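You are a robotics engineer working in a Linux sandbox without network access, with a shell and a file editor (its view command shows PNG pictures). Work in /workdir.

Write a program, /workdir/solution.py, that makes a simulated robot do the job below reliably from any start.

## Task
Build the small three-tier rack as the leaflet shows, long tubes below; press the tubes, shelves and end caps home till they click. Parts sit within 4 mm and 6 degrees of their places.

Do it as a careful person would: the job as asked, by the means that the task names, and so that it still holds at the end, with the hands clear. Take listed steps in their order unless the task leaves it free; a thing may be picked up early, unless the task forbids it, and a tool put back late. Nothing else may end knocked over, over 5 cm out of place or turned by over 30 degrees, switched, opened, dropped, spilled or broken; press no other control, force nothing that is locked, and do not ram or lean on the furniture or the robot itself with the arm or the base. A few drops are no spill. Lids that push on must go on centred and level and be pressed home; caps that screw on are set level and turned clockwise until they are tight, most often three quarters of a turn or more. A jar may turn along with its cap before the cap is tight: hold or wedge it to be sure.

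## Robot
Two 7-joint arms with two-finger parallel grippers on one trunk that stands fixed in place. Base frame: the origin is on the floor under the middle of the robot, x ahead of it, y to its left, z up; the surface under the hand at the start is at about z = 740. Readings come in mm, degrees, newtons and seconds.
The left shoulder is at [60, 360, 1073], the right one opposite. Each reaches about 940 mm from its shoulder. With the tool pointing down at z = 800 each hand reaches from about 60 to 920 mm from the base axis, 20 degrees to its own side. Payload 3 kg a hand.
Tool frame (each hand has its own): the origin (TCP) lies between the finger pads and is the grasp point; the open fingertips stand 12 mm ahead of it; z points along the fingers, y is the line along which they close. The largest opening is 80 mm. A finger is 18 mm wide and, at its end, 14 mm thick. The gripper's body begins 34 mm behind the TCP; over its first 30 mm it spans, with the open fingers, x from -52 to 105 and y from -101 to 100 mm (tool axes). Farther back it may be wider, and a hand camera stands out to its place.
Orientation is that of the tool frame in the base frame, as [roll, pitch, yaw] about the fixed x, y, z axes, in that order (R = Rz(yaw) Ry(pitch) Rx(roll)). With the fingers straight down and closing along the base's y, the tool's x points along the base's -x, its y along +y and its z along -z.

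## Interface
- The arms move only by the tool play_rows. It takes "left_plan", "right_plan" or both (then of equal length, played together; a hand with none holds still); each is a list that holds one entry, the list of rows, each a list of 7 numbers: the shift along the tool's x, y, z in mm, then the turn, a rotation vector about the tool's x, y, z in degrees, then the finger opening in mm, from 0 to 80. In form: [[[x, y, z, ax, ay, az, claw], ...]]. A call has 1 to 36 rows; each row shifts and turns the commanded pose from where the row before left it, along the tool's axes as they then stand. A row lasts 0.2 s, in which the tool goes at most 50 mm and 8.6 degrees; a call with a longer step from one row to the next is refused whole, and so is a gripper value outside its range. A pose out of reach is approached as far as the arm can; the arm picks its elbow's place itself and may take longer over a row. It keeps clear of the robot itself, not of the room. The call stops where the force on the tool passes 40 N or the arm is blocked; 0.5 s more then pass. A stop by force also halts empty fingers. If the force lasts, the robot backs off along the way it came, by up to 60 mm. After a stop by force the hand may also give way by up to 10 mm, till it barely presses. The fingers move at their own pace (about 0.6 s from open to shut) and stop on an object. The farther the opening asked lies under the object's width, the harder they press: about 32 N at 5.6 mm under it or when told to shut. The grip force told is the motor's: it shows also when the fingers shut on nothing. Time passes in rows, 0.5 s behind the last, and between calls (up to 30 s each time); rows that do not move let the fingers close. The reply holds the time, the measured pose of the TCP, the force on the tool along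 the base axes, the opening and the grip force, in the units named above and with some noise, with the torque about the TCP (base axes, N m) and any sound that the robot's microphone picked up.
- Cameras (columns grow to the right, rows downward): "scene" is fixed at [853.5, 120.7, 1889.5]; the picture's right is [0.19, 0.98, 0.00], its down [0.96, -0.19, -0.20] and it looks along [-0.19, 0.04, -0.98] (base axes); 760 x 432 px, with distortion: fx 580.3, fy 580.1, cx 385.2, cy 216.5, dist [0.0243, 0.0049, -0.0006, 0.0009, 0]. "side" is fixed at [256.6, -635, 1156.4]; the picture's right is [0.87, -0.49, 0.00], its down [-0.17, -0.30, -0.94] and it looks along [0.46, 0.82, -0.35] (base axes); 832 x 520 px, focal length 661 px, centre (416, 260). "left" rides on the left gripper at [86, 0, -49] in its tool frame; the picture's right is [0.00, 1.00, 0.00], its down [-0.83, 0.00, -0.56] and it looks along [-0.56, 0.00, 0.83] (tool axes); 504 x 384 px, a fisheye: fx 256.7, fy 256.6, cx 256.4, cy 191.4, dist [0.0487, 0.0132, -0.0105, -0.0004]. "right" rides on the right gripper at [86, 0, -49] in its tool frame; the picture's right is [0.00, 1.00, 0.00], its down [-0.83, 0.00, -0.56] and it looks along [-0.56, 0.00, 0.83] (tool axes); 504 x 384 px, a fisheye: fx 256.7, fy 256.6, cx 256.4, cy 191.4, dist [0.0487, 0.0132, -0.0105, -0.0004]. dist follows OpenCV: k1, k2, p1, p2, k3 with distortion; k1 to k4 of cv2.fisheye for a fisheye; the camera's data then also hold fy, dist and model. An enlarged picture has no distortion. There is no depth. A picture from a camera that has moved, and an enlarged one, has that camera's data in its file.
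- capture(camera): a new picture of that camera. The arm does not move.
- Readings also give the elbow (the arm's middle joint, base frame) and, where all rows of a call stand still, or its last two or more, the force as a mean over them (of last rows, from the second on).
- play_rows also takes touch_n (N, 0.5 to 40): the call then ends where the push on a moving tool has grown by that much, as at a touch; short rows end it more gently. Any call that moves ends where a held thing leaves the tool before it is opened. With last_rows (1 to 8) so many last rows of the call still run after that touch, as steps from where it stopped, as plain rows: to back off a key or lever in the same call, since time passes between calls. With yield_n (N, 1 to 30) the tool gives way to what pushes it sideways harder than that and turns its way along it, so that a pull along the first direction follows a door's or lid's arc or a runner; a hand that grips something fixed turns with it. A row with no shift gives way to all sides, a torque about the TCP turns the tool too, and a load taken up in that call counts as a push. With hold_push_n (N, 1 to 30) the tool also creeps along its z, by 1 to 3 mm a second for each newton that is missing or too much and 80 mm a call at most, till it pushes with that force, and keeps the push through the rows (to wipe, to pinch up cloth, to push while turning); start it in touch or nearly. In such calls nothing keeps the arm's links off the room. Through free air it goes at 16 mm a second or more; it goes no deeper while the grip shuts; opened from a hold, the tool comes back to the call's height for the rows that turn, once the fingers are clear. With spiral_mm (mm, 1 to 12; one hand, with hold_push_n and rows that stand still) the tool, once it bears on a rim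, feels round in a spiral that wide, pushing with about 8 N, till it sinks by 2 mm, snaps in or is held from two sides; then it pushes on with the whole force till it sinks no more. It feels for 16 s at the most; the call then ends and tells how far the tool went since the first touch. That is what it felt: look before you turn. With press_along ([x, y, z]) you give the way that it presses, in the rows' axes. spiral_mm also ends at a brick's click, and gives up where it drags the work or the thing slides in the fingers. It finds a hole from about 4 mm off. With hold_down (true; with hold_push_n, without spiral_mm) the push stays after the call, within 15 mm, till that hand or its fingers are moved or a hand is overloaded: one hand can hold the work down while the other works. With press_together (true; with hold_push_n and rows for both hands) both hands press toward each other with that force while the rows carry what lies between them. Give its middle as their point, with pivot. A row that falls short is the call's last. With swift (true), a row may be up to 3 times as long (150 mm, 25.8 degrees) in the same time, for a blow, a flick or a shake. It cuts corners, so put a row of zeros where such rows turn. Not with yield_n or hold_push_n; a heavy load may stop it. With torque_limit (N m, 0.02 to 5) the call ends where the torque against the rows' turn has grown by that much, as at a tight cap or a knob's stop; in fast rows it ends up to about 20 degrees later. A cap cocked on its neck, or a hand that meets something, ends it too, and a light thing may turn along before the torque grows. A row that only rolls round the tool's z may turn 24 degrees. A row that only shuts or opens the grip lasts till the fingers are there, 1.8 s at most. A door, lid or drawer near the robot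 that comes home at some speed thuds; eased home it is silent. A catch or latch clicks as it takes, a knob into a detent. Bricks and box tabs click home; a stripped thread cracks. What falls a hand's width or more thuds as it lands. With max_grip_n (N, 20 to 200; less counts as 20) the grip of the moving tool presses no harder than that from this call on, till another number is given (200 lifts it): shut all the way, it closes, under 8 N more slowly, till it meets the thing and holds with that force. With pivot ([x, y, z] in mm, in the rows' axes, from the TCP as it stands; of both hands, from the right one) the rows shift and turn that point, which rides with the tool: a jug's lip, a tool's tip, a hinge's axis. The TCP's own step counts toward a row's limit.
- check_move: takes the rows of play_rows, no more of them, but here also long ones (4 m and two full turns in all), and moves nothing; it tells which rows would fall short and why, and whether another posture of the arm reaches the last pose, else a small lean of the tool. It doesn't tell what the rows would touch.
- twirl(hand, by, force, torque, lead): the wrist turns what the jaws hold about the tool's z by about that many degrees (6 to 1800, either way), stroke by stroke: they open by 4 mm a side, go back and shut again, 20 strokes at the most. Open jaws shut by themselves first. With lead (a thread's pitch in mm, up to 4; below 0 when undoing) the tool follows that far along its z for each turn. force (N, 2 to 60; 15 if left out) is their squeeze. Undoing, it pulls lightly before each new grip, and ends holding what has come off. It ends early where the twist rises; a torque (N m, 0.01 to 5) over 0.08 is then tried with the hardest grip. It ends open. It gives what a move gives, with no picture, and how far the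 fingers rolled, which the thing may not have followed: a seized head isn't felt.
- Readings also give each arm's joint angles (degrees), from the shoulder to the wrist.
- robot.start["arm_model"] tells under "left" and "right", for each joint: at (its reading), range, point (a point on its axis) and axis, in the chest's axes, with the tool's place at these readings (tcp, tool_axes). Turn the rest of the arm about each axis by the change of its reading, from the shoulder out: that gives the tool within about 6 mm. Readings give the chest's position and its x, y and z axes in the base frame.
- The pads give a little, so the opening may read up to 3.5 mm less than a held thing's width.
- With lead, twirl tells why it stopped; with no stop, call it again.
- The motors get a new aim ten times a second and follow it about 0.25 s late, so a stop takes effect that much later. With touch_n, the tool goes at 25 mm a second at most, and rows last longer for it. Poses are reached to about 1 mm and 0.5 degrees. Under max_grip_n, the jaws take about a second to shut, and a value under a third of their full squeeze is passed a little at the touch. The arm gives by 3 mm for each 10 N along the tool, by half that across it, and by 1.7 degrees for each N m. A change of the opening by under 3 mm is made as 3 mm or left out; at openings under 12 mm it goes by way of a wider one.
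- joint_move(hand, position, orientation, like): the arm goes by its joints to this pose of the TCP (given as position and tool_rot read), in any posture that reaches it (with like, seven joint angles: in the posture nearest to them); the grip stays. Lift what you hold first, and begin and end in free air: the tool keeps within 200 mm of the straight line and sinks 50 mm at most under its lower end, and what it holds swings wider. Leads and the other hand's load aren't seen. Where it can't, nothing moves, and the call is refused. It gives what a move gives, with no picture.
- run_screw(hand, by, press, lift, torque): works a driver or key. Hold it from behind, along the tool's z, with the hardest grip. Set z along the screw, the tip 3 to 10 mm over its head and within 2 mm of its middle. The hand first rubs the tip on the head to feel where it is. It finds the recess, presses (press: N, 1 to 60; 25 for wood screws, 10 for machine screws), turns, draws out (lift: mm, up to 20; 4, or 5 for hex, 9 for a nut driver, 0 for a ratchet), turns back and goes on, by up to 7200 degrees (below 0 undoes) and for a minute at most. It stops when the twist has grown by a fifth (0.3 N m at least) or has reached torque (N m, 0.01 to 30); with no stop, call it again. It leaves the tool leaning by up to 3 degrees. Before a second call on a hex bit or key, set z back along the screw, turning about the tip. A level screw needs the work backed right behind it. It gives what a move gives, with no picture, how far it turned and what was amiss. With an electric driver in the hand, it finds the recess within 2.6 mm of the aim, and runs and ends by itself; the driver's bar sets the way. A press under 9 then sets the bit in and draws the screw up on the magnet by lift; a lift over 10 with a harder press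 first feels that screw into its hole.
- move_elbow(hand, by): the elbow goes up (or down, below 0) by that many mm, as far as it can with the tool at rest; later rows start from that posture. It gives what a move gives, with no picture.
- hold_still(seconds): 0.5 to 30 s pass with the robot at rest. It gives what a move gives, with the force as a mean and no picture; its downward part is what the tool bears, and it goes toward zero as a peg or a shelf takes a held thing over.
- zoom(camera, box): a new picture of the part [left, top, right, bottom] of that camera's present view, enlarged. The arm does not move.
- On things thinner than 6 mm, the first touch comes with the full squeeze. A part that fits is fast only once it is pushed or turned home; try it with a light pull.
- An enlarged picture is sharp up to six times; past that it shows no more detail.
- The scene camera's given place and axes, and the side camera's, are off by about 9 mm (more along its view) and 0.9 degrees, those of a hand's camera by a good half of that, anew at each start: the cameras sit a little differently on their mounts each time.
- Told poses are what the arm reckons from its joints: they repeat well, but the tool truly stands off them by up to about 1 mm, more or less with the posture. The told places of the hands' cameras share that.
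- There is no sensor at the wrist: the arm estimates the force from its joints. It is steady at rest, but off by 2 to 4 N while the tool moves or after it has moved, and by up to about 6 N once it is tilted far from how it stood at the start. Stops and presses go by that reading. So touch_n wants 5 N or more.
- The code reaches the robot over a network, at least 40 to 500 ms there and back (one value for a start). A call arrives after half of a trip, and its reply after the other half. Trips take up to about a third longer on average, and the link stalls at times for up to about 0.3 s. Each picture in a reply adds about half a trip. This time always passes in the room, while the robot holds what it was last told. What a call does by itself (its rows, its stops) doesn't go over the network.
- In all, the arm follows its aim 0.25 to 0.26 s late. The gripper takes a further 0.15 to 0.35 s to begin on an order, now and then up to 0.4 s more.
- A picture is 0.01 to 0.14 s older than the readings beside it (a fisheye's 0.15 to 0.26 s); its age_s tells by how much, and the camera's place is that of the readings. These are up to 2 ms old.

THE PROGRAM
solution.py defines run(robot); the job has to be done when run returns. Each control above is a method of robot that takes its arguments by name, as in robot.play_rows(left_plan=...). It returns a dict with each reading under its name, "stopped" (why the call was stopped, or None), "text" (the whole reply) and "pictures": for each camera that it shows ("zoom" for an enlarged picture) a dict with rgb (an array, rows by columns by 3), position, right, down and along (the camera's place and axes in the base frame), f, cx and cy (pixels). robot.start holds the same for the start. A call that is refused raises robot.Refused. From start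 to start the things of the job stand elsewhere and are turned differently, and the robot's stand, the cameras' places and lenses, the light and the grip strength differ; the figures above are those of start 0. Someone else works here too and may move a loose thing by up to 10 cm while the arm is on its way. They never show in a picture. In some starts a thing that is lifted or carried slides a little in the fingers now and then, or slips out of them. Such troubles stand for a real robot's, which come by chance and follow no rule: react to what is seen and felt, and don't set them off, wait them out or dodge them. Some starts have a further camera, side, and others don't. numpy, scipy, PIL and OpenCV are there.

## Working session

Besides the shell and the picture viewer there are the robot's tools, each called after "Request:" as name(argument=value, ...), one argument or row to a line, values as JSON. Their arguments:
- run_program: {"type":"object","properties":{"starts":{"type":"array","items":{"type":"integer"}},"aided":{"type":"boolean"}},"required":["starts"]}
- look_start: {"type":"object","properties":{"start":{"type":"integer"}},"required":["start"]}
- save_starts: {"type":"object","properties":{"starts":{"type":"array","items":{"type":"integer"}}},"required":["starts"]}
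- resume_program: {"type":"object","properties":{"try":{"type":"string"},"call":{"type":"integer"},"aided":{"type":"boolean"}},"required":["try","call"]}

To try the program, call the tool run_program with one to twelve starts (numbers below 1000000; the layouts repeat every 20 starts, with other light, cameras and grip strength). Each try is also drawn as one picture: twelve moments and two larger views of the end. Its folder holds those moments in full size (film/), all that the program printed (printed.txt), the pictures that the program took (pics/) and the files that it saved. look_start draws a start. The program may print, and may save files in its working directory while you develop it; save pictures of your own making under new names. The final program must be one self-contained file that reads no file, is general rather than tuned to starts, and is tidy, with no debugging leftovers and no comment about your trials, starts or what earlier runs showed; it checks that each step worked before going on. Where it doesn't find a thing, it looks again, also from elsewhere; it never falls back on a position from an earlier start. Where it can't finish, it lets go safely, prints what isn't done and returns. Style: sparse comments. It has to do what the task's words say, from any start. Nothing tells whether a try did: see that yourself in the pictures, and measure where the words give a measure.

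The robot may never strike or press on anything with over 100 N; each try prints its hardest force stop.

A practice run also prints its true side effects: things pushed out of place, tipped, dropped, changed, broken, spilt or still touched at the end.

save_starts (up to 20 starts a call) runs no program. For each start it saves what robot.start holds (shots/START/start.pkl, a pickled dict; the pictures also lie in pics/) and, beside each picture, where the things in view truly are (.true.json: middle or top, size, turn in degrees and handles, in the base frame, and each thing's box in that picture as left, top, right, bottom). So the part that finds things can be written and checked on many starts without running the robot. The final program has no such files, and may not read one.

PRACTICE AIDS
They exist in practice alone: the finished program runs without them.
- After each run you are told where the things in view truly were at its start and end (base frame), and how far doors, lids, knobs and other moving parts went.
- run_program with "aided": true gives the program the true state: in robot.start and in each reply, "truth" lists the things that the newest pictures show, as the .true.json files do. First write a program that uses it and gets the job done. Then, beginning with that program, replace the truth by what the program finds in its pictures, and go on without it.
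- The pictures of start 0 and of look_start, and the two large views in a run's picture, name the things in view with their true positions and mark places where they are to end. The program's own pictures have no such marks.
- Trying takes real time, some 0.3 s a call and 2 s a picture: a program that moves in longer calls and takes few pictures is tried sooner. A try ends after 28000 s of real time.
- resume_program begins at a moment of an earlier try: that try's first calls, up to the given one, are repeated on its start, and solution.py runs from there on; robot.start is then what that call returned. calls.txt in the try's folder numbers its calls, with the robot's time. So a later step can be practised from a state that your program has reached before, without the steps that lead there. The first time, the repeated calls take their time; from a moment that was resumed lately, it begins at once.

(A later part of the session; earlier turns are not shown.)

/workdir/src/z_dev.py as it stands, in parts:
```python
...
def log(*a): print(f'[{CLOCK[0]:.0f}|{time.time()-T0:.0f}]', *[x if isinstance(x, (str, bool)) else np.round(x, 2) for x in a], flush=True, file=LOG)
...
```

Request:
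run_program(
  starts=[100,101,102,103,104,105,106,107],
  aided=true,
)

```text
start 100: the program ran to its end; ended at 3415 s after 1384 calls; force stops 1, the hardest at 40 N; side effects: sr cap3 on the floor; picture: runs/033_start100/film.png
truly, at the start (base frame, mm): black rack shelf middle [721.0, 151.0, 759.0], turned -2.0 degrees; stiff side panel middle [493.0, -151.0, 766.0], turned -4.0 degrees; stiff side panel middle [591.0, -214.0, 766.0], turned -118.0 degrees; stiff side panel middle [682.0, -13.0, 766.0], turned -25.0 degrees; stiff side panel middle [645.0, -143.0, 766.0], turned 96.0 degrees; long rack tube middle [832.0, 13.0, 807.0], turned -85.0 degrees; long rack tube middle [836.0, -34.0, 807.0], turned -85.0 degrees; long rack tube middle [840.0, -82.0, 807.0], turned -85.0 degrees; long rack tube middle [844.0, -130.0, 807.0], turned -85.0 degrees; blue rack shelf middle [792.0, 553.0, 759.0], turned -85.0 degrees; short rack tube middle [784.0, 10.0, 790.0], turned -85.0 degrees; short rack tube middle [788.0, -38.0, 790.0], turned -85.0 degrees; short rack tube middle [792.0, -86.0, 790.0], turned -85.0 degrees; short rack tube middle [796.0, -134.0, 790.0], turned -85.0 degrees; red rack shelf middle [577.0, 608.0, 759.0], turned 128.0 degrees; end cap middle [553.0, 343.0, 750.0], turned 179.0 degrees
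truly, at the end (base frame, mm): black rack shelf middle [579.0, 41.0, 759.0], turned -105.0 degrees; stiff side panel middle [493.0, -151.0, 766.0], turned -4.0 degrees; stiff side panel middle [552.0, -60.0, 804.0], turned -105.0 degrees; stiff side panel middle [599.0, 415.0, 766.0], turned 76.0 degrees; stiff side panel middle [605.0, 143.0, 804.0], turned 75.0 degrees; long rack tube middle [555.0, 156.0, 827.0], turned -84.0 degrees; long rack tube middle [502.0, -47.0, 827.0], turned -74.0 degrees; long rack tube middle [603.0, -74.0, 827.0], turned -94.0 degrees; long rack tube middle [656.0, 130.0, 827.0], turned -95.0 degrees; blue rack shelf middle [579.0, 41.0, 894.0], turned -105.0 degrees; short rack tube middle [603.0, -74.0, 944.0], turned -84.0 degrees; short rack tube middle [574.0, -153.0, 745.0], turned -54.0 degrees; short rack tube middle [555.0, 156.0, 944.0], turned -84.0 degrees; short rack tube middle [656.0, 130.0, 944.0], turned -94.0 degrees; red rack shelf middle [577.0, 608.0, 759.0], turned 128.0 degrees; end cap middle [553.0, 343.0, 750.0], turned 179.0 degrees
Trouble: the end cap left the fingers
Trouble: the end cap left the fingers
Not found yet: end cap
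Not found yet: end cap
Not found yet: end cap
Trouble: the short tube left the fingers
Trouble: the left arm was stopped: stopped in row 11 (left hand): the force on the tool passed its limit at 40 N (the readings are from after the stop); the commanded pose is now the measured one
Trouble: the fingers missed the end cap
Not found yet: end cap
Not found yet: end cap
Not found yet: end cap
Trouble: no short tube that can be placed
Not found yet: end cap
Not found yet: end cap
Not found yet: end cap
Trouble: the fingers missed the rack
Not found yet: end cap
Not found yet: end cap
Not found yet: end cap
Trouble: the fingers missed the rack
Not found yet: end cap
Not found yet: end cap
Not found yet: end cap
Trouble: no short tube that can be placed
Trouble: no short tube that can be placed
Stopped: too many troubles. Not fitted: short tube, side panel, side panel, red shelf, end cap, end cap, end cap, end cap

start 101: the program ran to its end; ended at 2515 s after 1170 calls; force stops 0; side effects: none; picture: runs/033_start101/film.png
truly, at the start (base frame, mm): black rack shelf middle [806.0, 126.0, 759.0], turned -89.0 degrees; stiff side panel middle [674.0, 13.0, 766.0], turned -12.0 degrees; stiff side panel middle [661.0, -174.0, 766.0], turned 100.0 degrees; stiff side panel middle [670.0, -294.0, 766.0], turned -179.0 degrees; stiff side panel middle [548.0, -213.0, 766.0], turned -3.0 degrees; long rack tube middle [850.0, -59.0, 807.0], turned -95.0 degrees; long rack tube middle [846.0, -107.0, 807.0], turned -95.0 degrees; long rack tube middle [842.0, -155.0, 807.0], turned -95.0 degrees; long rack tube middle [838.0, -203.0, 807.0], turned -95.0 degrees; blue rack shelf middle [835.0, 408.0, 759.0], turned -91.0 degrees; short rack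 tube middle [803.0, -55.0, 790.0], turned -95.0 degrees; short rack tube middle [799.0, -103.0, 790.0], turned -95.0 degrees; short rack tube middle [795.0, -151.0, 790.0], turned -95.0 degrees; short rack tube middle [791.0, -199.0, 790.0], turned -95.0 degrees; red rack shelf middle [632.0, 321.0, 759.0], turned 93.0 degrees; end cap middle [710.0, 155.0, 750.0], turned 119.0 degrees
truly, at the end (base frame, mm): black rack shelf middle [583.0, -54.0, 765.0], turned -91.0 degrees; stiff side panel middle [683.0, -59.0, 749.0], turned 151.0 degrees; stiff side panel middle [656.0, -152.0, 749.0], turned 48.0 degrees; stiff side panel middle [577.0, -160.0, 810.0], turned 89.0 degrees; stiff side panel middle [585.0, -240.0, 749.0], turned -42.0 degrees; long rack tube middle [523.0, -158.0, 827.0], turned -102.0 degrees; long rack tube middle [527.0, 52.0, 827.0], turned -81.0 degrees; long rack tube middle [627.0, -160.0, 838.0], turned -118.0 degrees; long rack tube middle [630.0, 50.0, 838.0], turned -99.0 degrees; blue rack shelf middle [835.0, 408.0, 759.0], turned -91.0 degrees; short rack tube middle [802.0, -55.0, 790.0], turned -95.0 degrees; short rack tube middle [798.0, -103.0, 790.0], turned -95.0 degrees; short rack tube middle [794.0, -151.0, 790.0], turned -95.0 degrees; short rack tube middle [790.0, -199.0, 790.0], turned -95.0 degrees; red rack shelf middle [632.0, 321.0, 759.0], turned 93.0 degrees; end cap middle [795.0, 201.0, 750.0], turned 79.0 degrees
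Trouble: the side panel left the fingers
Trouble: the side panel left the fingers
Trouble: the side panel left the fingers
Not found yet: side panel
Trouble: the end cap isn't where it was
Trouble: something is under the black shelf
Trouble: no side panel that can be placed
Not found yet: side panel
Not found yet: side panel
Not found yet: side panel
Trouble: something is under the rack
Not found yet: side panel
Not found yet: side panel
Not found yet: side panel
Trouble: the fingers missed the side panel
Not found yet: side panel
Not found yet: side panel
Not found yet: side panel
Trouble: the side panel left the fingers
Not found yet: side panel
Not found yet: side panel
Not found yet: side panel
Trouble: the side panel left the fingers
Not found yet: side panel
Not found yet: side panel
Not found yet: side panel
Trouble: the side panel left the fingers
Not found yet: side panel
Not found yet: side panel
Not found yet: side panel
Trouble: the side panel left the fingers
Not found yet: side panel
Not found yet: side panel
Not found yet: side panel
Trouble: the side panel left the fingers
Stopped: too many troubles. Not fitted: side panel, blue shelf, short tube, short tube, short tube, short tube, side panel, side panel, red shelf, end cap, end cap, end cap, end cap

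start 102: the program ran to its end; ended at 1195 s after 554 calls; force stops 0; side effects: sr panel2 on the floor; picture: runs/033_start102/film.png
truly, at the start (base frame, mm): black rack shelf middle [681.0, 141.0, 759.0], turned 106.0 degrees; stiff side panel middle [505.0, -24.0, 766.0], turned 73.0 degrees; stiff side panel middle [591.0, -80.0, 766.0], turned -179.0 degrees; stiff side panel middle [453.0, -177.0, 766.0], turned 2.0 degrees; stiff side panel middle [516.0, -174.0, 766.0], turned -161.0 degrees; long rack tube middle [695.0, -39.0, 807.0], turned -77.0 degrees; long rack tube middle [706.0, -86.0, 807.0], turned -77.0 degrees; long rack tube middle [717.0, -133.0, 807.0], turned -77.0 degrees; long rack tube middle [728.0, -180.0, 807.0], turned -77.0 degrees; blue rack shelf middle [657.0, 468.0, 759.0], turned 32.0 degrees; short rack tube middle [648.0, -50.0, 790.0], turned -77.0 degrees; short rack tube middle [659.0, -97.0, 790.0], turned -77.0 degrees; short rack tube middle [670.0, -144.0, 790.0], turned -77.0 degrees; short rack tube middle [681.0, -190.0, 790.0], turned -77.0 degrees; red rack shelf middle [441.0, 539.0, 759.0], turned -96.0 degrees; end cap middle [470.0, 327.0, 750.0], turned 82.0 degrees
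truly, at the end (base frame, mm): black rack shelf middle [486.0, 40.0, 759.0], turned 74.0 degrees; stiff side panel middle [458.0, -61.0, 804.0], turned 74.0 degrees; stiff side panel middle [514.0, 141.0, 804.0], turned 74.0 degrees; stiff side panel middle [311.0, -1176.0, 12.0], turned -60.0 degrees; stiff side panel middle [477.0, -145.0, 749.0], turned -78.0 degrees; long rack tube middle [564.0, 127.0, 827.0], turned -64.0 degrees; long rack tube middle [464.0, 155.0, 827.0], turned -65.0 degrees; long rack tube middle [508.0, -75.0, 827.0], turned -107.0 degrees; long rack tube middle [408.0, -47.0, 827.0], turned -55.0 degrees; blue rack shelf middle [657.0, 468.0, 759.0], turned 32.0 degrees; short rack tube middle [648.0, -49.0, 790.0], turned -77.0 degrees; short rack tube middle [659.0, -96.0, 790.0], turned -77.0 degrees; short rack tube middle [670.0, -143.0, 790.0], turned -77.0 degrees; short rack tube middle [681.0, -190.0, 790.0], turned -77.0 degrees; red rack shelf middle [441.0, 539.0, 759.0], turned -96.0 degrees; end cap middle [470.0, 327.0, 750.0], turned 82.0 degrees
Trouble: the side panel left the fingers
Not found yet: side panel
Not found yet: side panel
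Not found yet: side panel
Trouble: the side panel isn't on its tubes
Not found yet: side panel
Not found yet: side panel
Not found yet: side panel
Trouble: the side panel left the fingers
Not found yet: side panel
Not found yet: side panel
Not found yet: side panel
Trouble: the side panel left the fingers
Trouble: the right arm was stopped: stopped in row 9 (right hand): the held thing left the tool; the commanded pose is now the measured one
Stopped: too many troubles. Not fitted: side panel, blue shelf, short tube, short tube, short tube, short tube, side panel, side panel, red shelf, end cap, end cap, end cap, end cap

start 103: the program ran to its end; ended at 2640 s after 1171 calls; force stops 2, the hardest at 40 N; side effects: none; picture: runs/033_start103/film.png
truly, at the start (base frame, mm): black rack shelf middle [725.0, 191.0, 759.0], turned -93.0 degrees; stiff side panel middle [667.0, -4.0, 766.0], turned 79.0 degrees; stiff side panel middle [547.0, -167.0, 766.0], turned -95.0 degrees; stiff side panel middle [550.0, -246.0, 766.0], turned -112.0 degrees; stiff side panel middle [504.0, -55.0, 766.0], turned 128.0 degrees; long rack tube middle [835.0, -56.0, 807.0], turned -93.0 degrees; long rack tube middle [832.0, -104.0, 807.0], turned -93.0 degrees; long rack tube middle [830.0, -152.0, 807.0], turned -93.0 degrees; long rack tube middle [828.0, -200.0, 807.0], turned -93.0 degrees; blue rack shelf middle [855.0, 524.0, 759.0], turned -1.0 degrees; short rack tube middle [787.0, -54.0, 790.0], turned -93.0 degrees; short rack tube middle [784.0, -102.0, 790.0], turned -93.0 degrees; short rack tube middle [782.0, -150.0, 790.0], turned -93.0 degrees; short rack tube middle [780.0, -198.0, 790.0], turned -93.0 degrees; red rack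 shelf middle [594.0, 523.0, 759.0], turned -113.0 degrees; end cap middle [746.0, 401.0, 750.0], turned -19.0 degrees
truly, at the end (base frame, mm): black rack shelf middle [595.0, -117.0, 759.0], turned -2.0 degrees; stiff side panel middle [491.0, -113.0, 939.0], turned 178.0 degrees; stiff side panel middle [490.0, -114.0, 804.0], turned -2.0 degrees; stiff side panel middle [700.0, -120.0, 804.0], turned -2.0 degrees; stiff side panel middle [538.0, 8.0, 749.0], turned -156.0 degrees; long rack tube middle [699.0, -172.0, 827.0], turned 9.0 degrees; long rack tube middle [702.0, -68.0, 827.0], turned -21.0 degrees; long rack tube middle [489.0, -166.0, 827.0], turned 0.0 degrees; long rack tube middle [492.0, -62.0, 827.0], turned -1.0 degrees; blue rack shelf middle [595.0, -117.0, 894.0], turned -2.0 degrees; short rack tube middle [699.0, -172.0, 944.0], turned -51.0 degrees; short rack tube middle [702.0, -68.0, 944.0], turned -11.0 degrees; short rack tube middle [489.0, -166.0, 944.0], turned -12.0 degrees; short rack tube middle [492.0, -62.0, 944.0], turned -22.0 degrees; red rack shelf middle [594.0, 523.0, 759.0], turned -113.0 degrees; end cap middle [746.0, 401.0, 750.0], turned -19.0 degrees
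Trouble: the side panel left the fingers
Trouble: the side panel left the fingers
Trouble: the end cap left the fingers
Trouble: no side panel that can be placed
Not found yet: side panel, end cap
Not found yet: side panel, end cap
Not found yet: side panel, end cap
Trouble: the left arm was stopped: stopped in row 1 (left hand): the force on the tool passed its limit at 40 N (the readings are from after the stop); the commanded pose is now the measured one
Trouble: the fingers missed the side panel
Not found yet: end cap
Not found yet: end cap
Not found yet: end cap
Trouble: the fingers missed the side panel
Not found yet: end cap
Not found yet: end cap
Not found yet: end cap
Trouble: the left arm was stopped: stopped in row 1 (left hand): the held thing left the tool; the commanded pose is now the measured one
Trouble: the left arm was stopped: stopped in row 1 (left hand): the force on the tool passed its limit at 40 N (the readings are from after the stop); the commanded pose is now the measured one
Stopped: too many troubles. Not fitted: side panel, red shelf, end cap, end cap, end cap, end cap

start 104: the program ran to its end; ended at 2326 s after 1044 calls; force stops 0; side effects: sr panel0 on the floor; picture: runs/033_start104/film.png
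truly, at the start (base frame, mm): black rack shelf middle [638.0, 318.0, 759.0], turned 40.0 degrees; stiff side panel middle [435.0, 267.0, 766.0], turned 176.0 degrees; stiff side panel middle [527.0, -38.0, 766.0], turned 108.0 degrees; stiff side panel middle [763.0, -127.0, 766.0], turned 78.0 degrees; stiff side panel middle [508.0, 92.0, 766.0], turned 131.0 degrees; long rack tube middle [738.0, 88.0, 807.0], turned -97.0 degrees; long rack tube middle [732.0, 40.0, 807.0], turned -97.0 degrees; long rack tube middle [726.0, -8.0, 807.0], turned -97.0 degrees; long rack tube middle [720.0, -55.0, 807.0], turned -97.0 degrees; blue rack shelf middle [765.0, 582.0, 759.0], turned -132.0 degrees; short rack tube middle [690.0, 94.0, 790.0], turned -97.0 degrees; short rack tube middle [684.0, 46.0, 790.0], turned -97.0 degrees; short rack tube middle [678.0, -2.0, 790.0], turned -97.0 degrees; short rack tube middle [672.0, -49.0, 790.0], turned -97.0 degrees; red rack shelf middle [537.0, 613.0, 759.0], turned 90.0 degrees; end cap middle [440.0, 443.0, 750.0], turned -111.0 degrees
truly, at the end (base frame, mm): black rack shelf middle [490.0, 72.0, 759.0], turned 90.0 degrees; stiff side panel middle [80.0, 454.0, 12.0], turned -105.0 degrees; stiff side panel middle [490.0, 251.0, 757.0], turned 54.0 degrees; stiff side panel middle [763.0, -127.0, 766.0], turned 78.0 degrees; stiff side panel middle [525.0, 417.0, 749.0], turned 123.0 degrees; long rack tube middle [738.0, 88.0, 807.0], turned -97.0 degrees; long rack tube middle [732.0, 40.0, 807.0], turned -97.0 degrees; long rack tube middle [726.0, -8.0, 807.0], turned -97.0 degrees; long rack tube middle [720.0, -55.0, 807.0], turned -97.0 degrees; blue rack shelf middle [765.0, 582.0, 759.0], turned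 -132.0 degrees; short rack tube middle [690.0, 94.0, 790.0], turned -97.0 degrees; short rack tube middle [684.0, 46.0, 790.0], turned -97.0 degrees; short rack tube middle [678.0, -2.0, 790.0], turned -97.0 degrees; short rack tube middle [672.0, -49.0, 790.0], turned -97.0 degrees; red rack shelf middle [537.0, 613.0, 759.0], turned 90.0 degrees; end cap middle [440.0, 443.0, 750.0], turned -111.0 degrees
Trouble: the side panel left the fingers
Not found yet: side panel, end cap
Not found yet: side panel, end cap
Not found yet: side panel, end cap
Trouble: the side panel left the fingers
Not found yet: side panel, end cap
Not found yet: side panel, end cap
Not found yet: side panel, end cap
Trouble: the end cap left the fingers
Not found yet: side panel, end cap
Not found yet: side panel, end cap
Not found yet: side panel, end cap
Trouble: the fingers met something over the end cap
Not found yet: side panel, end cap
Not found yet: side panel, end cap
Not found yet: side panel, end cap
Trouble: the fingers met something over the end cap
Not found yet: side panel
Not found yet: side panel, end cap
Not found yet: side panel, end cap
Trouble: the fingers met something over the end cap
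Not found yet: side panel, end cap
Not found yet: side panel, end cap
Not found yet: side panel, end cap
Trouble: the fingers met something over the end cap
Stopped: too many troubles. Not fitted: long tube, long tube, long tube, long tube, side panel, side panel, blue shelf, short tube, short tube, short tube, short tube, side panel, side panel, red shelf, end cap, end cap, end cap, end cap

start 105: the program ran to its end; ended at 3430 s after 1606 calls; force stops 3, the hardest at 40 N; side effects: sr panel3 on the floor; picture: runs/033_start105/film.png
truly, at the start (base frame, mm): black rack shelf middle [634.0, 154.0, 759.0], turned 96.0 degrees; stiff side panel middle [563.0, -101.0, 766.0], turned 99.0 degrees; stiff side panel middle [576.0, -207.0, 766.0], turned 99.0 degrees; stiff side panel middle [545.0, -317.0, 766.0], turned -118.0 degrees; stiff side panel middle [530.0, -254.0, 766.0], turned -90.0 degrees; long rack tube middle [775.0, -120.0, 807.0], turned -91.0 degrees; long rack tube middle [775.0, -168.0, 807.0], turned -91.0 degrees; long rack tube middle [774.0, -216.0, 807.0], turned -91.0 degrees; long rack tube middle [774.0, -264.0, 807.0], turned -91.0 degrees; blue rack shelf middle [726.0, 443.0, 759.0], turned 68.0 degrees; short rack tube middle [727.0, -120.0, 790.0], turned -91.0 degrees; short rack tube middle [727.0, -168.0, 790.0], turned -91.0 degrees; short rack tube middle [726.0, -216.0, 790.0], turned -91.0 degrees; short rack tube middle [726.0, -264.0, 790.0], turned -91.0 degrees; red rack shelf middle [540.0, 511.0, 759.0], turned -89.0 degrees; end cap middle [474.0, 343.0, 750.0], turned 68.0 degrees
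truly, at the end (base frame, mm): black rack shelf middle [528.0, 38.0, 759.0], turned 90.0 degrees; stiff side panel middle [527.0, 144.0, 804.0], turned 90.0 degrees; stiff side panel middle [528.0, -67.0, 804.0], turned 90.0 degrees; stiff side panel middle [545.0, -317.0, 766.0], turned -118.0 degrees; stiff side panel middle [769.0, -1051.0, 12.0], turned -118.0 degrees; long rack tube middle [475.0, 143.0, 827.0], turned -79.0 degrees; long rack tube middle [579.0, 144.0, 827.0], turned -100.0 degrees; long rack tube middle [580.0, -66.0, 827.0], turned -110.0 degrees; long rack tube middle [476.0, -67.0, 827.0], turned -70.0 degrees; blue rack shelf middle [528.0, 38.0, 894.0], turned 90.0 degrees; short rack tube middle [579.0, 144.0, 944.0], turned -101.0 degrees; short rack tube middle [860.0, -20.0, 745.0], turned 2.0 degrees; short rack tube middle [475.0, 143.0, 944.0], turned -90.0 degrees; short rack tube middle [580.0, -66.0, 944.0], turned -70.0 degrees; red rack shelf middle [540.0, 511.0, 759.0], turned -89.0 degrees; end cap middle [474.0, 343.0, 750.0], turned 68.0 degrees
Trouble: the black shelf isn't where it was
Trouble: the end cap left the fingers
Trouble: the side panel left the fingers
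Trouble: the left arm was stopped: stopped in row 1 (left hand): the force on the tool passed its limit at 40 N (the readings are from after the stop); the commanded pose is now the measured one
Trouble: the side panel left the fingers
Trouble: the side panel left the fingers
Trouble: the side panel left the fingers
Trouble: the side panel left the fingers
Not found yet: side panel
Trouble: the left arm was stopped: stopped in row 1 (right hand): the held thing left the tool; the commanded pose is now the measured one
Not found yet: side panel
Not found yet: side panel
Not found yet: side panel
Trouble: the short tube left the fingers
Not found yet: short tube, side panel
Not found yet: side panel
Not found yet: side panel
Trouble: no short tube that can be placed
Not found yet: short tube, side panel
Not found yet: short tube, side panel
Not found yet: short tube, side panel
Not found yet: side panel
Not found yet: side panel
Not found yet: side panel
Not found yet: short tube, side panel
Not found yet: short tube, side panel
Not found yet: short tube, side panel
Trouble: no short tube that can be placed
Not found yet: side panel
Not found yet: side panel
Not found yet: side panel
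Trouble: no short tube that can be placed
Not found yet: side panel
Not found yet: side panel
Not found yet: side panel
Trouble: no short tube that can be placed
Not found yet: side panel
Not found yet: side panel
Not found yet: side panel
Trouble: no short tube that can be placed
Not found yet: side panel
Not found yet: side panel
Not found yet: side panel
Trouble: no short tube that can be placed
Stopped: too many troubles. Not fitted: short tube, side panel, side panel, red shelf, end cap, end cap, end cap, end cap

start 106: the program ran to its end; ended at 865 s after 347 calls; force stops 0; side effects: none; picture: runs/033_start106/film.png
truly, at the start (base frame, mm): black rack shelf middle [740.0, 322.0, 759.0], turned -80.0 degrees; stiff side panel middle [564.0, 40.0, 766.0], turned 158.0 degrees; stiff side panel middle [579.0, -170.0, 766.0], turned 78.0 degrees; stiff side panel middle [679.0, 43.0, 766.0], turned 170.0 degrees; stiff side panel middle [478.0, -76.0, 766.0], turned 1.0 degrees; long rack tube middle [789.0, 24.0, 807.0], turned -90.0 degrees; long rack tube middle [789.0, -24.0, 807.0], turned -90.0 degrees; long rack tube middle [789.0, -72.0, 807.0], turned -90.0 degrees; long rack tube middle [789.0, -120.0, 807.0], turned -90.0 degrees; blue rack shelf middle [747.0, 606.0, 759.0], turned 169.0 degrees; short rack tube middle [741.0, 24.0, 790.0], turned -90.0 degrees; short rack tube middle [741.0, -24.0, 790.0], turned -90.0 degrees; short rack tube middle [741.0, -72.0, 790.0], turned -90.0 degrees; short rack tube middle [741.0, -120.0, 790.0], turned -90.0 degrees; red rack shelf middle [541.0, 536.0, 759.0], turned -91.0 degrees; end cap middle [507.0, 262.0, 750.0], turned -94.0 degrees
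truly, at the end (base frame, mm): black rack shelf middle [740.0, 322.0, 759.0], turned -80.0 degrees; stiff side panel middle [563.0, 40.0, 766.0], turned 156.0 degrees; stiff side panel middle [579.0, -170.0, 766.0], turned 78.0 degrees; stiff side panel middle [679.0, 43.0, 766.0], turned 170.0 degrees; stiff side panel middle [528.0, 53.0, 774.0], turned -24.0 degrees; long rack tube middle [789.0, 24.0, 807.0], turned -90.0 degrees; long rack tube middle [789.0, -24.0, 807.0], turned -90.0 degrees; long rack tube middle [789.0, -72.0, 807.0], turned -90.0 degrees; long rack tube middle [789.0, -120.0, 807.0], turned -90.0 degrees; blue rack shelf middle [747.0, 606.0, 759.0], turned 169.0 degrees; short rack tube middle [741.0, 24.0, 790.0], turned -90.0 degrees; short rack tube middle [741.0, -24.0, 790.0], turned -90.0 degrees; short rack tube middle [741.0, -72.0, 790.0], turned -90.0 degrees; short rack tube middle [741.0, -120.0, 790.0], turned -90.0 degrees; red rack shelf middle [541.0, 536.0, 759.0], turned -91.0 degrees; end cap middle [507.0, 262.0, 750.0], turned -94.0 degrees
Trouble: the side panel left the fingers
Not found yet: side panel
Not found yet: side panel
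Not found yet: side panel
Trouble: the fingers met something over the side panel
Trouble: the side panel isn't where it was
Trouble: the side panel isn't where it was
Trouble: the side panel isn't where it was
Stopped: too many troubles. Not fitted: long tube, long tube, long tube, long tube, side panel, side panel, blue shelf, short tube, short tube, short tube, short tube, side panel, side panel, red shelf, end cap, end cap, end cap, end cap

start 107: the program ran to its end; ended at 1386 s after 691 calls; force stops 0; side effects: none; picture: runs/033_start107/film.png
truly, at the start (base frame, mm): black rack shelf middle [607.0, 149.0, 759.0], turned -90.0 degrees; stiff side panel middle [428.0, -15.0, 766.0], turned 95.0 degrees; stiff side panel middle [483.0, -170.0, 766.0], turned 64.0 degrees; stiff side panel middle [517.0, -314.0, 766.0], turned -86.0 degrees; stiff side panel middle [377.0, -297.0, 766.0], turned 120.0 degrees; long rack tube middle [664.0, -105.0, 807.0], turned -102.0 degrees; long rack tube middle [654.0, -152.0, 807.0], turned -102.0 degrees; long rack tube middle [644.0, -199.0, 807.0], turned -102.0 degrees; long rack tube middle [634.0, -246.0, 807.0], turned -102.0 degrees; blue rack shelf middle [582.0, 404.0, 759.0], turned -13.0 degrees; short rack tube middle [617.0, -95.0, 790.0], turned -102.0 degrees; short rack tube middle [607.0, -142.0, 790.0], turned -102.0 degrees; short rack tube middle [597.0, -189.0, 790.0], turned -102.0 degrees; short rack tube middle [587.0, -236.0, 790.0], turned -102.0 degrees; red rack shelf middle [376.0, 475.0, 759.0], turned 89.0 degrees; end cap middle [416.0, 272.0, 750.0], turned -6.0 degrees
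truly, at the end (base frame, mm): black rack shelf middle [469.0, 40.0, 759.0], turned -136.0 degrees; stiff side panel middle [778.0, -269.0, 766.0], turned 120.0 degrees; stiff side panel middle [483.0, -170.0, 766.0], turned 64.0 degrees; stiff side panel middle [517.0, -314.0, 766.0], turned -86.0 degrees; stiff side panel middle [436.0, -249.0, 766.0], turned 90.0 degrees; long rack tube middle [581.0, 75.0, 827.0], turned -106.0 degrees; long rack tube middle [444.0, 105.0, 765.0], turned -146.0 degrees; long rack tube middle [508.0, 150.0, 827.0], turned -66.0 degrees; long rack tube middle [430.0, -71.0, 827.0], turned -64.0 degrees; blue rack shelf middle [582.0, 404.0, 759.0], turned -13.0 degrees; short rack tube middle [615.0, -93.0, 790.0], turned -102.0 degrees; short rack tube middle [606.0, -140.0, 790.0], turned -102.0 degrees; short rack tube middle [596.0, -187.0, 790.0], turned -102.0 degrees; short rack tube middle [586.0, -234.0, 790.0], turned -101.0 degrees; red rack shelf middle [376.0, 475.0, 759.0], turned 89.0 degrees; end cap middle [416.0, 272.0, 750.0], turned -6.0 degrees
Trouble: the long tube left the fingers
Not found yet: long tube
Not found yet: long tube
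Not found yet: long tube
Trouble: no long tube that can be placed
Not found yet: long tube
Not found yet: long tube
Trouble: the fingers missed the rack
Trouble: the fingers missed the rack
Not found yet: long tube
Not found yet: long tube
Not found yet: long tube
Trouble: no long tube that can be placed
Not found yet: long tube
Not found yet: long tube
Trouble: no long tube that can be placed
Stopped: too many troubles. Not fitted: long tube, side panel, side panel, blue shelf, short tube, short tube, short tube, short tube, side panel, side panel, red shelf, end cap, end cap, end cap, end cap
```

```bash
cd /workdir && cat > dev/ev.sh <<'E'
#!/bin/bash
# ev.sh run [from-time] [lines]
grep -E 'TROUBLE|DROP|INSPECT|PICK|gripped|seen|SHIFT|CRASH|MEM|stopped|thud|DONE' /workdir/runs/$1/log.txt | awk -F'[][|]' -v t=${2:-0} '$2>=t' | sed -E 's/\|[0-9]+\]/]/; s/ +/ /g; s/\(the readings.*//; s/; the comm.*//' | cut -c1-190 | head -${3:-60}
E
chmod +x dev/ev.sh; dev/ev.sh 033_start101 0 75; grep MEM runs/033_*/log.txt
```

```text
[96] PICK side panel right [672.64 11.61] 3.08 77.65 0.0 ASIDE
[132] seen side panel 0.81 [673.52 12.79 740. ] 167.76 [0.88 1.17 0. ] T[0.5 0.2 0. ] tilt 0/0.0 dyaw 0
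[136] gripped 2.3 -0.1
[139] .. right [701.5 -58.5 861.2] [-39.16 115.17 71.18 -0.22 0.01 -24.38] [ 0.1 -0.2 2.1] 0.0 stopped in row 4 (right hand): the held thing left the tool
[139] TROUBLE the side panel left the fingers
[203] INSPECT side panel right 2.26 0.61 [682.21 -52.94] 90 156.11 T[ 0.8 -0.1 0. ] tilt 90/90.0 dyaw -0
[203] PICK side panel right [ 658.83 -174.98] 2.66 10.3 0.0 ASIDE
[236] seen side panel 0.88 [ 659.84 -173.9 740. ] 100.23 [1. 1.08 0. ] T[ 1.2 -0.1 0. ] tilt 0/0.0 dyaw -0
[241] gripped 2.3 0.7
[244] .. right [ 684.3 -200.2 901.6] [ 59.84 75.53 -17.54 0.01 -0.14 -4.67] [ 0.7 -0.4 2.1] 0.0 stopped in row 4 (right hand): the held thing left the tool
[244] TROUBLE the side panel left the fingers
[300] INSPECT side panel right 2.26 0.89 [ 660.7 -175.43] 0 100.34 T[ 1.3 -0.6 0. ] tilt 0/0.0 dyaw -0
[300] PICK side panel right [ 545.46 -213.94] 3.25 86.55 0.0 ASIDE
[335] seen side panel 0.89 [ 547.42 -213.28 740. ] 176.71 [1.95 0.66 0. ] T[0.6 0.3 0. ] tilt 0/0.0 dyaw 0
[339] gripped 2.3 0.7
[342] DROP side panel [ 643.1 -259.4 912.9]
[350] TROUBLE the side panel left the fingers
[406] INSPECT side panel right 2.26 0.92 [ 655.79 -145.94] 90 89.78 T[ 1.2 -0.1 0. ] tilt 90/90.0 dyaw 1
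[414] INSPECT side panel right 2.26 0.15 [ 602.24 -246.65] 0 91.84 T[-17.2 6.7 -17. ] tilt 90/0.0 dyaw 38
[422] INSPECT side panel right 2.26 0.18 [ 654.62 -164.92] 0 90.12 T[ 2.4 18.9 -17. ] tilt 90/0.0 dyaw 1
[489] INSPECT side panel right 2.26 0.8 [ 584.26 -239.54] 90 98.5 T[ 0.7 -0.5 0. ] tilt 90/90.0 dyaw 32
[489] PICK end cap right [611.03 -76.33] 4.03 -40.0 0.0 ASIDE
[523] seen end cap 0.85 [611.51 -74.56 740. ] 0.0 [0.48 1.76 0. ] -
[528] gripped 23.0 0.1
[539] PICK end cap right [575.69 -0.32] 3.66 30.0 0.0 ASIDE
[544] seen end cap 0.09 [574.02 -6.23 740. ] 0.0 [-1.67 -5.91 0. ] -
[544] TROUBLE the end cap isn't where it was
[604] INSPECT side panel left 2.71 0.21 [743.93 36.09] 0 136.55 T[-60.9 -88.1 -17. ] tilt 90/0.0 dyaw -9
[620] INSPECT end cap right 2.26 0.93 [528.66 -69.51] 0 0.0 -
[635] INSPECT side panel right 2.26 0.82 [ 584.32 -239.86] 90 98.49 T[ 0.7 -0.1 0. ] tilt 90/90.0 dyaw 32
[635] PICK black shelf left [804.5 123. ] 0.52 0.56 0.0 ASIDE
[674] seen black shelf 0.86 [805.66 124.75 740.04] 90.72 [1.16 1.75 0. ] T[ 0.3 1.3 -0. ] tilt 0/0.0 dyaw 0
[679] gripped 7.8 -1.14
[688] .. left [635.2 17.5 776.9] [ -1. -0.12 -15.73 0.15 -0.58 0.31] [-2.1 -0.5 -0.6] 7.8 stopped in row 7 (left hand): the force on the tool changed by as much as was asked; the c {'stopped
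[688] TROUBLE something is under the black shelf
[696] .. left [634.8 17.5 765. ] [-0.7 -0.07 -3.73 -0.07 -0.55 0.07] [-0.1 -0.1 -0.7] 7.8 stopped in row 9 (left hand): the force on the tool changed by as much as was asked; the c {'stopped
[699] PICK end cap right [528.66 -69.51] 3.67 20.0 0.0 ASIDE
[709] seen end cap 0.94 [528.58 -69.52 740. ] 0.0 [-0.09 -0.01 0. ] -
[714] gripped 22.6 0.4
[725] PICK long tube right [ 835.47 -203.82] 2.07 35.2 8.0 
[730] seen long tube 0.76 [ 837.33 -202.49 745.01] 85.2 [1.85 1.33 0. ] T[ 0.7 -0.5 -0.5] tilt 0/0.0 dyaw -0
[735] gripped 9.4 -1.91
[760] DONE long tube 17
[763] PICK long tube right [ 839.49 -155.98] 2.97 35.2 15.0 
[767] seen long tube 0.79 [ 841.23 -154.83 745.01] 85.2 [1.74 1.15 0. ] T[ 0.8 -0.2 -0.5] tilt 0/0.0 dyaw -0
[772] gripped 9.4 -0.31
[784] .. right [ 692.5 -188.7 867.8] [ -3.03 -0.55 -10.58 -0.37 -0.5 0.09] [ 0.6 -2.2 0.6] 9.4 stopped in row 9 (right hand): the force on the tool changed by as much as was asked; the {'hea
[784] DONE long tube 16
[786] PICK long tube right [ 843.51 -108.15] 4.2 25.2 20.0 
[790] seen long tube 0.87 [ 845.1 -106.8 745.01] 85.2 [1.59 1.35 0. ] T[ 0.9 -0.2 -0.5] tilt 0/0.0 dyaw -0
[795] gripped 9.4 -1.71
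[807] .. right [587.5 22.9 867.2] [ -5.32 -0.49 -10.93 0.17 -0.3 -0.09] [ 0.9 -1.6 2.7] 9.4 stopped in row 8 (right hand): the force on the tool changed by as much as was asked; the {'heard'
[807] DONE long tube 15
[810] PICK long tube right [847.52 -60.32] 3.87 25.2 25.0 
[814] seen long tube 0.85 [848.69 -59.59 745.01] 85.2 [1.16 0.73 0. ] T[ 1.3 0.6 -0.5] tilt 0/0.0 dyaw -0
[819] gripped 9.4 1.59
[831] .. right [ 589.6 -187.5 869.6] [-6.53 0.15 -9.33 -0.16 -0.7 0.09] [-0.2 -1.4 3.1] 9.4 stopped in row 9 (right hand): the force on the tool changed by as much as was asked; the {'heard'
[831] DONE long tube 14
[834] PICK side panel right [ 667.75 -294.42] 3.1 91.14 0.0 
[839] seen side panel 0.84 [ 669.12 -293.92 740. ] 0.96 [1.37 0.5 0. ] T[ 0.9 -0.1 0. ] tilt 0/0.0 dyaw 0
[844] gripped 2.3 0.2
[862] DONE side panel 13
[862] TROUBLE no side panel that can be placed
[920] INSPECT side panel right 62.26 0.16 [688.71 -62.45] 90 165.67 T[-5.7 5.4 0. ] tilt 90/90.0 dyaw -64
[929] INSPECT side panel right 62.33 0.32 [ 655.33 -149.58] 90 90.07 T[1.7 0.6 0. ] tilt 90/90.0 dyaw 5
[1040] PICK rack right [641.11 -80.88] 0.05 -0.17 0.0 ASIDE
[1073] seen rack 0.59 [641.77 -80.65 740. ] 89.92 [0.65 0.23 0. ] T[ 1.2 0.6 -53.5] tilt 1/0.0 dyaw 0
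[1078] gripped 9.4 0.6
[1085] .. right [ 632.1 -156.7 888.7] [ -0.3 0.32 -11.1 -0. -0.2 0.08] [ 1.6 -0.2 0.6] 9.4 stopped in row 9 (right hand): the force on the tool changed by as much as was asked; the {'stopped
[1086] .. right [ 632.4 -156.8 888.7] [-0.32 -0.08 -9.71 0.1 0.2 0. ] [ 0.5 -0.1 1.2] 9.4 stopped in row 4 (right hand): the force on the tool changed by as much as was asked; the {'stopped 
[1088] TROUBLE something is under the rack
[1152] INSPECT side panel right 2.26 0.72 [681.93 -55.98] 90 155.9 T[ 1.1 -0. 0. ] tilt 90/90.0 dyaw -43
[1162] INSPECT side panel right 2.26 0.82 [ 584.29 -239.78] 90 98.47 T[ 0.7 -0.2 0. ] tilt 90/90.0 dyaw 32
[1240] INSPECT side panel right 3.29 0.15 [ 675.98 -183.23] 0 133.09 T[-20. 34.2 -17. ] tilt 90/0.0 dyaw -77
[1249] INSPECT side panel right 2.26 0.76 [ 584.22 -239.48] 90 98.48 T[ 0.8 -0.5 0. ] tilt 90/90.0 dyaw 32
runs/033_start100/log.txt:[3415|4247] MEM 379 1268.57
runs/033_start101/log.txt:[2515|4278] MEM 380 1556.92
runs/033_start102/log.txt:[1195|1784] MEM 380 336.59
runs/033_start103/log.txt:[2640|3835] MEM 381 1089.78
runs/033_start104/log.txt:[2326|3460] MEM 380 1067.67
runs/033_start105/log.txt:[3430|4148] MEM 381 1114.59
runs/033_start106/log.txt:[865|1708] MEM 372 406.97
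runs/033_start107/log.txt:[1386|1951] MEM 370 358.44
```

```bash
cd /workdir && dev/ev.sh 033_start101 1250 30; echo; dev/ev.sh 033_start102 380 40;  echo; dev/ev.sh 033_start105 200 70 | grep -v 'long tube'
```

```text
[1295] PICK side panel right [ 584.22 -239.48] 15.9 98.48 0.0 ASIDE
[1332] seen side panel 0.94 [ 588.39 -265.77 749. ] 98.39 [ 0.34 -0.57 0. ] T[0.4 0.1 0. ] tilt 90/90.0 dyaw 32
[1335] .. right [ 638.2 -249.5 762.6] [ 0.17 0.35 -0.6 0. 0.2 -0.21] [ 1.9 -1.1 1.8] 33.9 stopped in row 7 (right hand): the force on the tool changed by as much as was asked; the {'stopped 
[1336] gripped 12.9 3.0
[1338] TROUBLE the fingers missed the side panel
[1397] INSPECT side panel right 3.22 0.15 [ 654.4 -187.63] 0 146.36 T[ 1.6 38.6 -17. ] tilt 90/0.0 dyaw 90
[1541] INSPECT side panel right 2.26 0.21 [ 585.25 -249. ] 0 92.63 T[ -0.3 9. -17. ] tilt 90/0.0 dyaw 45
[1541] PICK end cap left [708.66 153.23] 3.18 -20.0 0.0 ASIDE
[1564] seen end cap 0.8 [710.28 154.14 740. ] 0.0 [1.62 0.91 0. ] T[-0.3 0.9 0. ] tilt 0/0.0 dyaw -61
[1568] gripped 23.0 -0.5
[1577] .. left [796. 200.6 754.6] [ 0.18 0.26 -1.59 0.12 0.06 0.2 ] [-1.2 -1.4 -0.1] 23.0 stopped in row 9 (left hand): the force on the tool changed by as much as was asked; the c {'stopped
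[1579] PICK side panel left [681.93 -55.98] 24.71 -24.1 8.0 ASIDE
[1583] seen side panel 0.59 [706.97 -68.6 749. ] 155.63 [ 1.31 -2. 0. ] T[-0.3 1.9 0. ] tilt 90/90.0 dyaw -43
[1588] gripped 14.8 0.86
[1589] .. left [690.2 -3.7 786.2] [-1.79 0.45 9.65 -0. 0. 0. ] [ 0.5 -1.9 -1.2] 0.0 stopped in row 3 (left hand): the held thing left the tool
[1589] TROUBLE the side panel left the fingers
[1646] INSPECT side panel right 2.26 0.7 [682.07 -57.15] 90 155.21 T[0.9 0.1 0. ] tilt 90/90.0 dyaw 87
[1655] INSPECT side panel right 3.21 0.16 [ 653.2 -186.31] 0 149.08 T[ 2.8 36.3 -17. ] tilt 90/0.0 dyaw 84
[1789] INSPECT side panel right 2.26 0.19 [ 585.33 -248.77] 0 93.63 T[ -0.3 8.8 -17. ] tilt 90/0.0 dyaw 44
[1789] PICK side panel left [682.07 -57.15] 24.95 -24.79 8.0 ASIDE
[1813] seen side panel 0.65 [706.61 -69.89 749. ] 154.88 [ 0.94 -1.84 0. ] T[-0.1 1.9 0. ] tilt 90/90.0 dyaw 87
[1817] .. left [690. -4.7 763.8] [-0.19 -0.03 -0.7 -0.03 0.1 0.18] [-1.6 -0.7 1.5] 33.9 stopped in row 7 (left hand): the force on the tool changed by as much as was asked; the c {'stopped i
[1818] gripped 13.3 2.36
[1819] .. left [689.3 -4.6 784.9] [-0.68 -0.29 12.63 -0. -0.1 0. ] [-0.3 0. -0.7] 0.0 stopped in row 3 (left hand): the held thing left the tool
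[1819] TROUBLE the side panel left the fingers
[1881] INSPECT side panel right 2.26 0.65 [682.26 -58.69] 90 154.98 T[ 0.7 -0.3 0. ] tilt 90/90.0 dyaw -26
[2018] INSPECT side panel right 2.26 0.2 [ 583.78 -238.8 ] 0 97.23 T[ 1.2 -1.2 -17. ] tilt 90/0.0 dyaw 41
[2018] PICK side panel left [682.26 -58.69] 20.21 -25.02 0.0 ASIDE
[2047] seen side panel 0.63 [706.89 -70.96 749. ] 154.66 [ 1.07 -1.27 0. ] T[-0.4 0.8 0. ] tilt 90/90.0 dyaw -26
[2051] gripped 14.0 2.3

[384] seen end cap 0.85 [426.46 220.75 740. ] 0.0 [ 0.77 -0.81 0. ] T[ 43.5 106.2 0. ] tilt 0/0.0 dyaw 82
[390] gripped 23.0 -0.1
[400] .. left [525.9 361.7 754.6] [-0.8 0.21 -0.83 -0.11 -0.01 -0. ] [-0.3 -0.3 -1.9] 23.0 stopped in row 9 (left hand): the force on the tool changed by as much as was asked; the c {'stoppe
[403] PICK side panel right [ 514.49 -174.16] 3.88 109.42 0.0 
[411] seen side panel 0.77 [ 514.84 -173.86 740. ] 19.45 [0.35 0.3 0. ] T[ 1.2 -0.1 0. ] tilt 0/0.0 dyaw -0
[417] gripped 2.5 0.0
[420] DROP side panel [ 510.6 -164.7 1011.3]
[429] TROUBLE the side panel left the fingers
[495] INSPECT side panel left 2.26 0.2 [639.5 346.38] 0 61.53 T[ -6.5 -39.4 0. ] tilt 0/0.0 dyaw 44
[507] INSPECT side panel right 2.26 0.19 [ 483.26 -132.7 ] 0 -3.29 T[ -9.3 -10.3 -17. ] tilt 90/0.0 dyaw 38
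[517] INSPECT side panel right 2.25 0.15 [ 450.57 -168.78] 0 -0.94 T[ 23.4 25.8 -17. ] tilt 90/0.0 dyaw 36
[588] INSPECT side panel left 29.12 0.25 [1044.37 642.51] 0 170.9 -
[639] PICK side panel left [634.76 308.23] 2.88 15.41 0.0 
[677] seen side panel 0.76 [633.78 307.86 740. ] 106.04 [-0.98 -0.37 0. ] T[-0.8 -0.9 0. ] tilt 0/0.0 dyaw -0
[682] gripped 2.2 1.0
[703] TROUBLE the side panel isn't on its tubes
[766] INSPECT side panel right 2.25 0.72 [ 472.86 -142.41] 90 -1.02 T[ 1.1 -0.6 0. ] tilt 90/90.0 dyaw 36
[842] INSPECT side panel left 29.51 0.22 [1039.26 643.22] 0 165.66 -
[894] PICK side panel right [ 472.86 -142.41] 13.21 -1.02 0.0 ASIDE
[928] seen side panel 0.77 [ 447.09 -141.9 749. ] -1.04 [0.22 0.04 0. ] T[ 0.9 -0.6 0. ] tilt 90/90.0 dyaw 36
[933] .. right [ 455.1 -193.9 762.6] [ 0.04 0.16 -0.6 -0.2 0.3 -0.44] [ 0.3 -0.4 1.4] 33.8 stopped in row 7 (right hand): the force on the tool changed by as much as was asked; the {'stopped
[934] gripped 13.7 2.4
[935] .. right [ 454.7 -194.4 783.2] [ 0.65 -0.65 13.2 -0. 0.1 0. ] [ 0.9 -1.7 -1.4] 0.0 stopped in row 3 (right hand): the held thing left the tool
[935] TROUBLE the side panel left the fingers
[1000] INSPECT side panel right 2.25 0.66 [ 476.48 -144.5 ] 90 -4.69 T[ 0.5 -0.5 0. ] tilt 90/90.0 dyaw -73
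[1010] INSPECT side panel right 2.25 0.74 [ 409.19 -182.62] 90 7.6 T[ 0.8 -0.4 0. ] tilt 90/90.0 dyaw 44
[1077] INSPECT side panel left 28.79 0.22 [1041.68 642.06] 0 169.35 -
[1090] INSPECT side panel right 2.25 0.74 [ 409.27 -182.58] 90 7.57 T[ 0.7 -0.4 0. ] tilt 90/90.0 dyaw 44
[1162] INSPECT side panel right 2.25 0.68 [ 409.34 -182.48] 90 7.57 T[ 0.7 -0.5 0. ] tilt 90/90.0 dyaw 44
[1162] PICK side panel right [ 409.34 -182.48] 21.35 7.57 8.0 ASIDE
[1182] seen side panel 0.82 [ 383.73 -185.84 749. ] 7.53 [0.16 0.06 0. ] T[ 0.5 -0.6 0. ] tilt 90/90.0 dyaw 44
[1186] .. right [ 399.8 -235.9 764. ] [-0.48 0.27 -0.8 0.19 -0.2 -0.06] [ 1.2 -0.7 -0.5] 33.8 stopped in row 7 (right hand): the force on the tool changed by as much as was asked; the {'stop
[1187] gripped 13.7 1.86
[1189] TROUBLE the side panel left the fingers
[1193] .. right [ 479.9 -370.6 1099. ] [-0.11 -0.6 1. -0.46 0. -0.2 ] [ 0.6 -0.5 -0.2] 0.0 stopped in row 9 (right hand): the held thing left the tool
[1193] TROUBLE the right arm was stopped: stopped in row 9 (right hand): the held thing left the tool
[1195] .. right [ 389.9 -389.2 1130.2] [ 0.1 0.8 -0.2 0.2 -0. -0.1] [0.4 0.5 1.1] 0.0 {'heard': 'thud, thud'} 
[1195] MEM 380 336.59

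[203] seen black shelf 0.12 [637.56 161.25 740.01] 94.06 [4.16 6.63 0. ] T[-56.6 -32.2 -0. ] tilt 0/0.0 dyaw 5
[203] TROUBLE the black shelf isn't where it was
[237] PICK black shelf right [581.34 128.52] 0.25 9.34 0.0 ASIDE
[275] seen black shelf 0.86 [580.77 128.54 740.05] 99.26 [-0.57 0.03 0. ] T[ 0.2 0.5 -0. ] tilt 0/0.0 dyaw -0
[280] gripped 7.8 -0.45
[292] PICK side panel right [ 528.69 -254.66] 9.52 -29.84 0.0 SLEEVE ASIDE
[297] seen side panel 0.84 [ 529.72 -254.42 740. ] 89.94 [1.03 0.24 0. ] T[0.3 0.4 0. ] tilt 0/0.0 dyaw 0
[302] gripped 16.8 -0.7
[314] PICK end cap right [734.13 -43.72] 7.34 -70.0 0.0 ASIDE
[322] seen end cap 0.94 [734.47 -44.03 740. ] 0.0 [ 0.34 -0.31 0. ] -
[327] gripped 22.6 -0.8
[330] DROP end cap [729.5 -59.5 922.3]
[339] TROUBLE the end cap left the fingers
[404] INSPECT end cap left 2.26 0.75 [633.95 31.54] 90 -97.8 -
[427] gripped 9.0 -1.89
[441] .. right [579.8 146.2 866.2] [ -1.33 0.72 -10.99 0.4 0.2 0. ] [0. 0.2 1.1] 9.0 stopped in row 9 (right hand): the force on the tool changed by as much as was asked; the {'heard': 'snap
[453] gripped 9.0 -2.29
[467] .. right [473.4 144.1 865.9] [ -0.83 -0.27 -10.69 0. -0.1 0. ] [-0.1 0.4 0.1] 9.0 stopped in row 9 (right hand): the force on the tool changed by as much as was asked; the {'heard': 's
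[480] gripped 9.0 0.41
[493] .. right [579.4 -64.7 868.5] [ -1.01 -0.17 -11.51 -0.3 -0.2 0.1 ] [1.2 0.4 0.7] 9.0 stopped in row 9 (right hand): the force on the tool changed by as much as was asked; the {'heard': 
[506] gripped 9.4 -2.19
[520] .. right [474. -65.3 865.5] [ -1.41 0.13 -10.59 -0. -0.1 -0. ] [-0.3 0.6 1.1] 9.4 stopped in row 9 (right hand): the force on the tool changed by as much as was asked; the {'heard': 's
[523] PICK side panel right [ 574.45 -207.46] 2.57 8.83 0.0 
[528] seen side panel 0.85 [ 575.68 -207.46 740. ] 98.68 [1.23 0. 0. ] T[0.3 0.5 0. ] tilt 0/0.0 dyaw 0
[533] gripped 2.3 -0.2
[550] DONE side panel 13
[550] PICK side panel left [652.05 73.68] 2.88 -89.95 0.0 
[560] seen side panel 0.82 [653.28 75.14 740. ] -179.74 [1.22 1.46 0. ] T[-0.3 -1.1 0. ] tilt 0/0.0 dyaw -0
[566] gripped 2.3 0.0
[568] DROP side panel [ 641.1 81. 1009.9]
[578] TROUBLE the side panel left the fingers
[640] INSPECT side panel left 2.26 0.83 [617.28 66.32] 90 -0.81 T[-0.3 -0.3 0. ] tilt 90/90.0 dyaw 69
[649] INSPECT end cap left 2.26 0.7 [722.54 59.81] 90 -81.26 -
[649] PICK side panel left [617.28 66.32] 19.79 179.19 0.0 ASIDE
[663] seen side panel 0.69 [590.8 66.45 749. ] -0.74 [-0.47 -0.24 0. ] T[ 0.2 -0.1 0. ] tilt 90/90.0 dyaw 69
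[667] .. left [632.9 14.5 763. ] [-0.24 -0.6 -1. 0.3 0.1 -0.04] [-1.4 0.6 0. ] 33.9 stopped in row 7 (left hand): the force on the tool changed by as much as was asked; the c {'stopped in ro
[669] .. left [634.5 13.5 770.4] [ 1.63 0.94 -7.4 -0.1 0.2 -0. ] [ 0. -2.4 5.2] 0.0 stopped in row 1 (left hand): the force on the tool passed its limit at 40 N 
[669] TROUBLE the left arm was stopped: stopped in row 1 (left hand): the force on the tool passed its limit at 40 N 
[707] PICK side panel left [616.8 66.11] 19.76 179.26 0.0 ASIDE
[734] seen side panel 0.67 [590.7 66.53 749. ] -0.54 [-0.11 0.08 0. ] T[ 0.3 -0.3 0. ] tilt 90/90.0 dyaw 6
[738] .. left [633. 13.4 762.8] [-0.2 0.73 -0.8 0.1 0.2 -0.04] [-0.9 -1.9 1.6] 33.9 stopped in row 7 (left hand): the force on the tool changed by as much as was asked; the c {'stopped in ro
[739] gripped 14.4 1.5
[740] .. left [634. 12.5 770.1] [ 0.82 0.94 25.4 -0.1 0.1 -0. ] [-0.1 -0.6 9.4] 0.0 stopped in row 2 (left hand): the force on the tool passed its limit at 40 N 
[740] TROUBLE the side panel left the fingers
[810] INSPECT side panel left 2.26 0.79 [616.66 66.36] 90 -0.3 T[-0.7 -0.4 0. ] tilt 90/90.0 dyaw -1
[810] PICK end cap right [722.54 59.81] 12.41 98.74 20.0 ASIDE
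[824] seen end cap 0.9 [719.81 69.45 752. ] -81.28 [-1.21 -0.24 0. ] -
[830] gripped 22.6 -1.55
[841] .. right [ 511.1 -230.8 755.1] [ 1.05 -0.57 -0.92 -0.33 0. 0.28] [ 0.5 -1.3 2.4] 22.6 stopped in row 9 (right hand): the force on the tool changed by as much as was asked; the {'stoppe
[854] INSPECT end cap right 2.26 0.83 [ 508.64 -229.7 ] 0 -149.48 -
[854] PICK side panel left [616.66 66.36] 19.56 179.7 0.0 ASIDE
[870] seen side panel 0.65 [590.57 66.05 749. ] -0.26 [-0.09 -0.45 0. ] T[-0.6 0.1 0. ] tilt 90/90.0 dyaw -1
[874] .. left [632.8 15.1 763.1] [-0.54 -1.24 -1.1 -0.3 0.1 0.34] [ 1.8 -1.1 0.1] 33.9 stopped in row 7 (left hand): the force on the tool changed by as much as was asked; the c {'stopped in
[876] gripped 14.4 1.8
[876] .. left [633.7 13.9 769.9] [ 0.87 0.85 25.91 -0.1 0.1 0. ] [-2.5 -0.2 8.1] 0.0 stopped in row 2 (left hand): the force on the tool passed its limit at 40 N 
[876] TROUBLE the side panel left the fingers
[942] INSPECT side panel left 2.26 0.79 [617.74 67.91] 90 -1.27 T[-0.7 -0.9 0. ] tilt 90/90.0 dyaw 0
[942] PICK side panel left [617.74 67.91] 20.09 178.73 0.0 ASIDE
```

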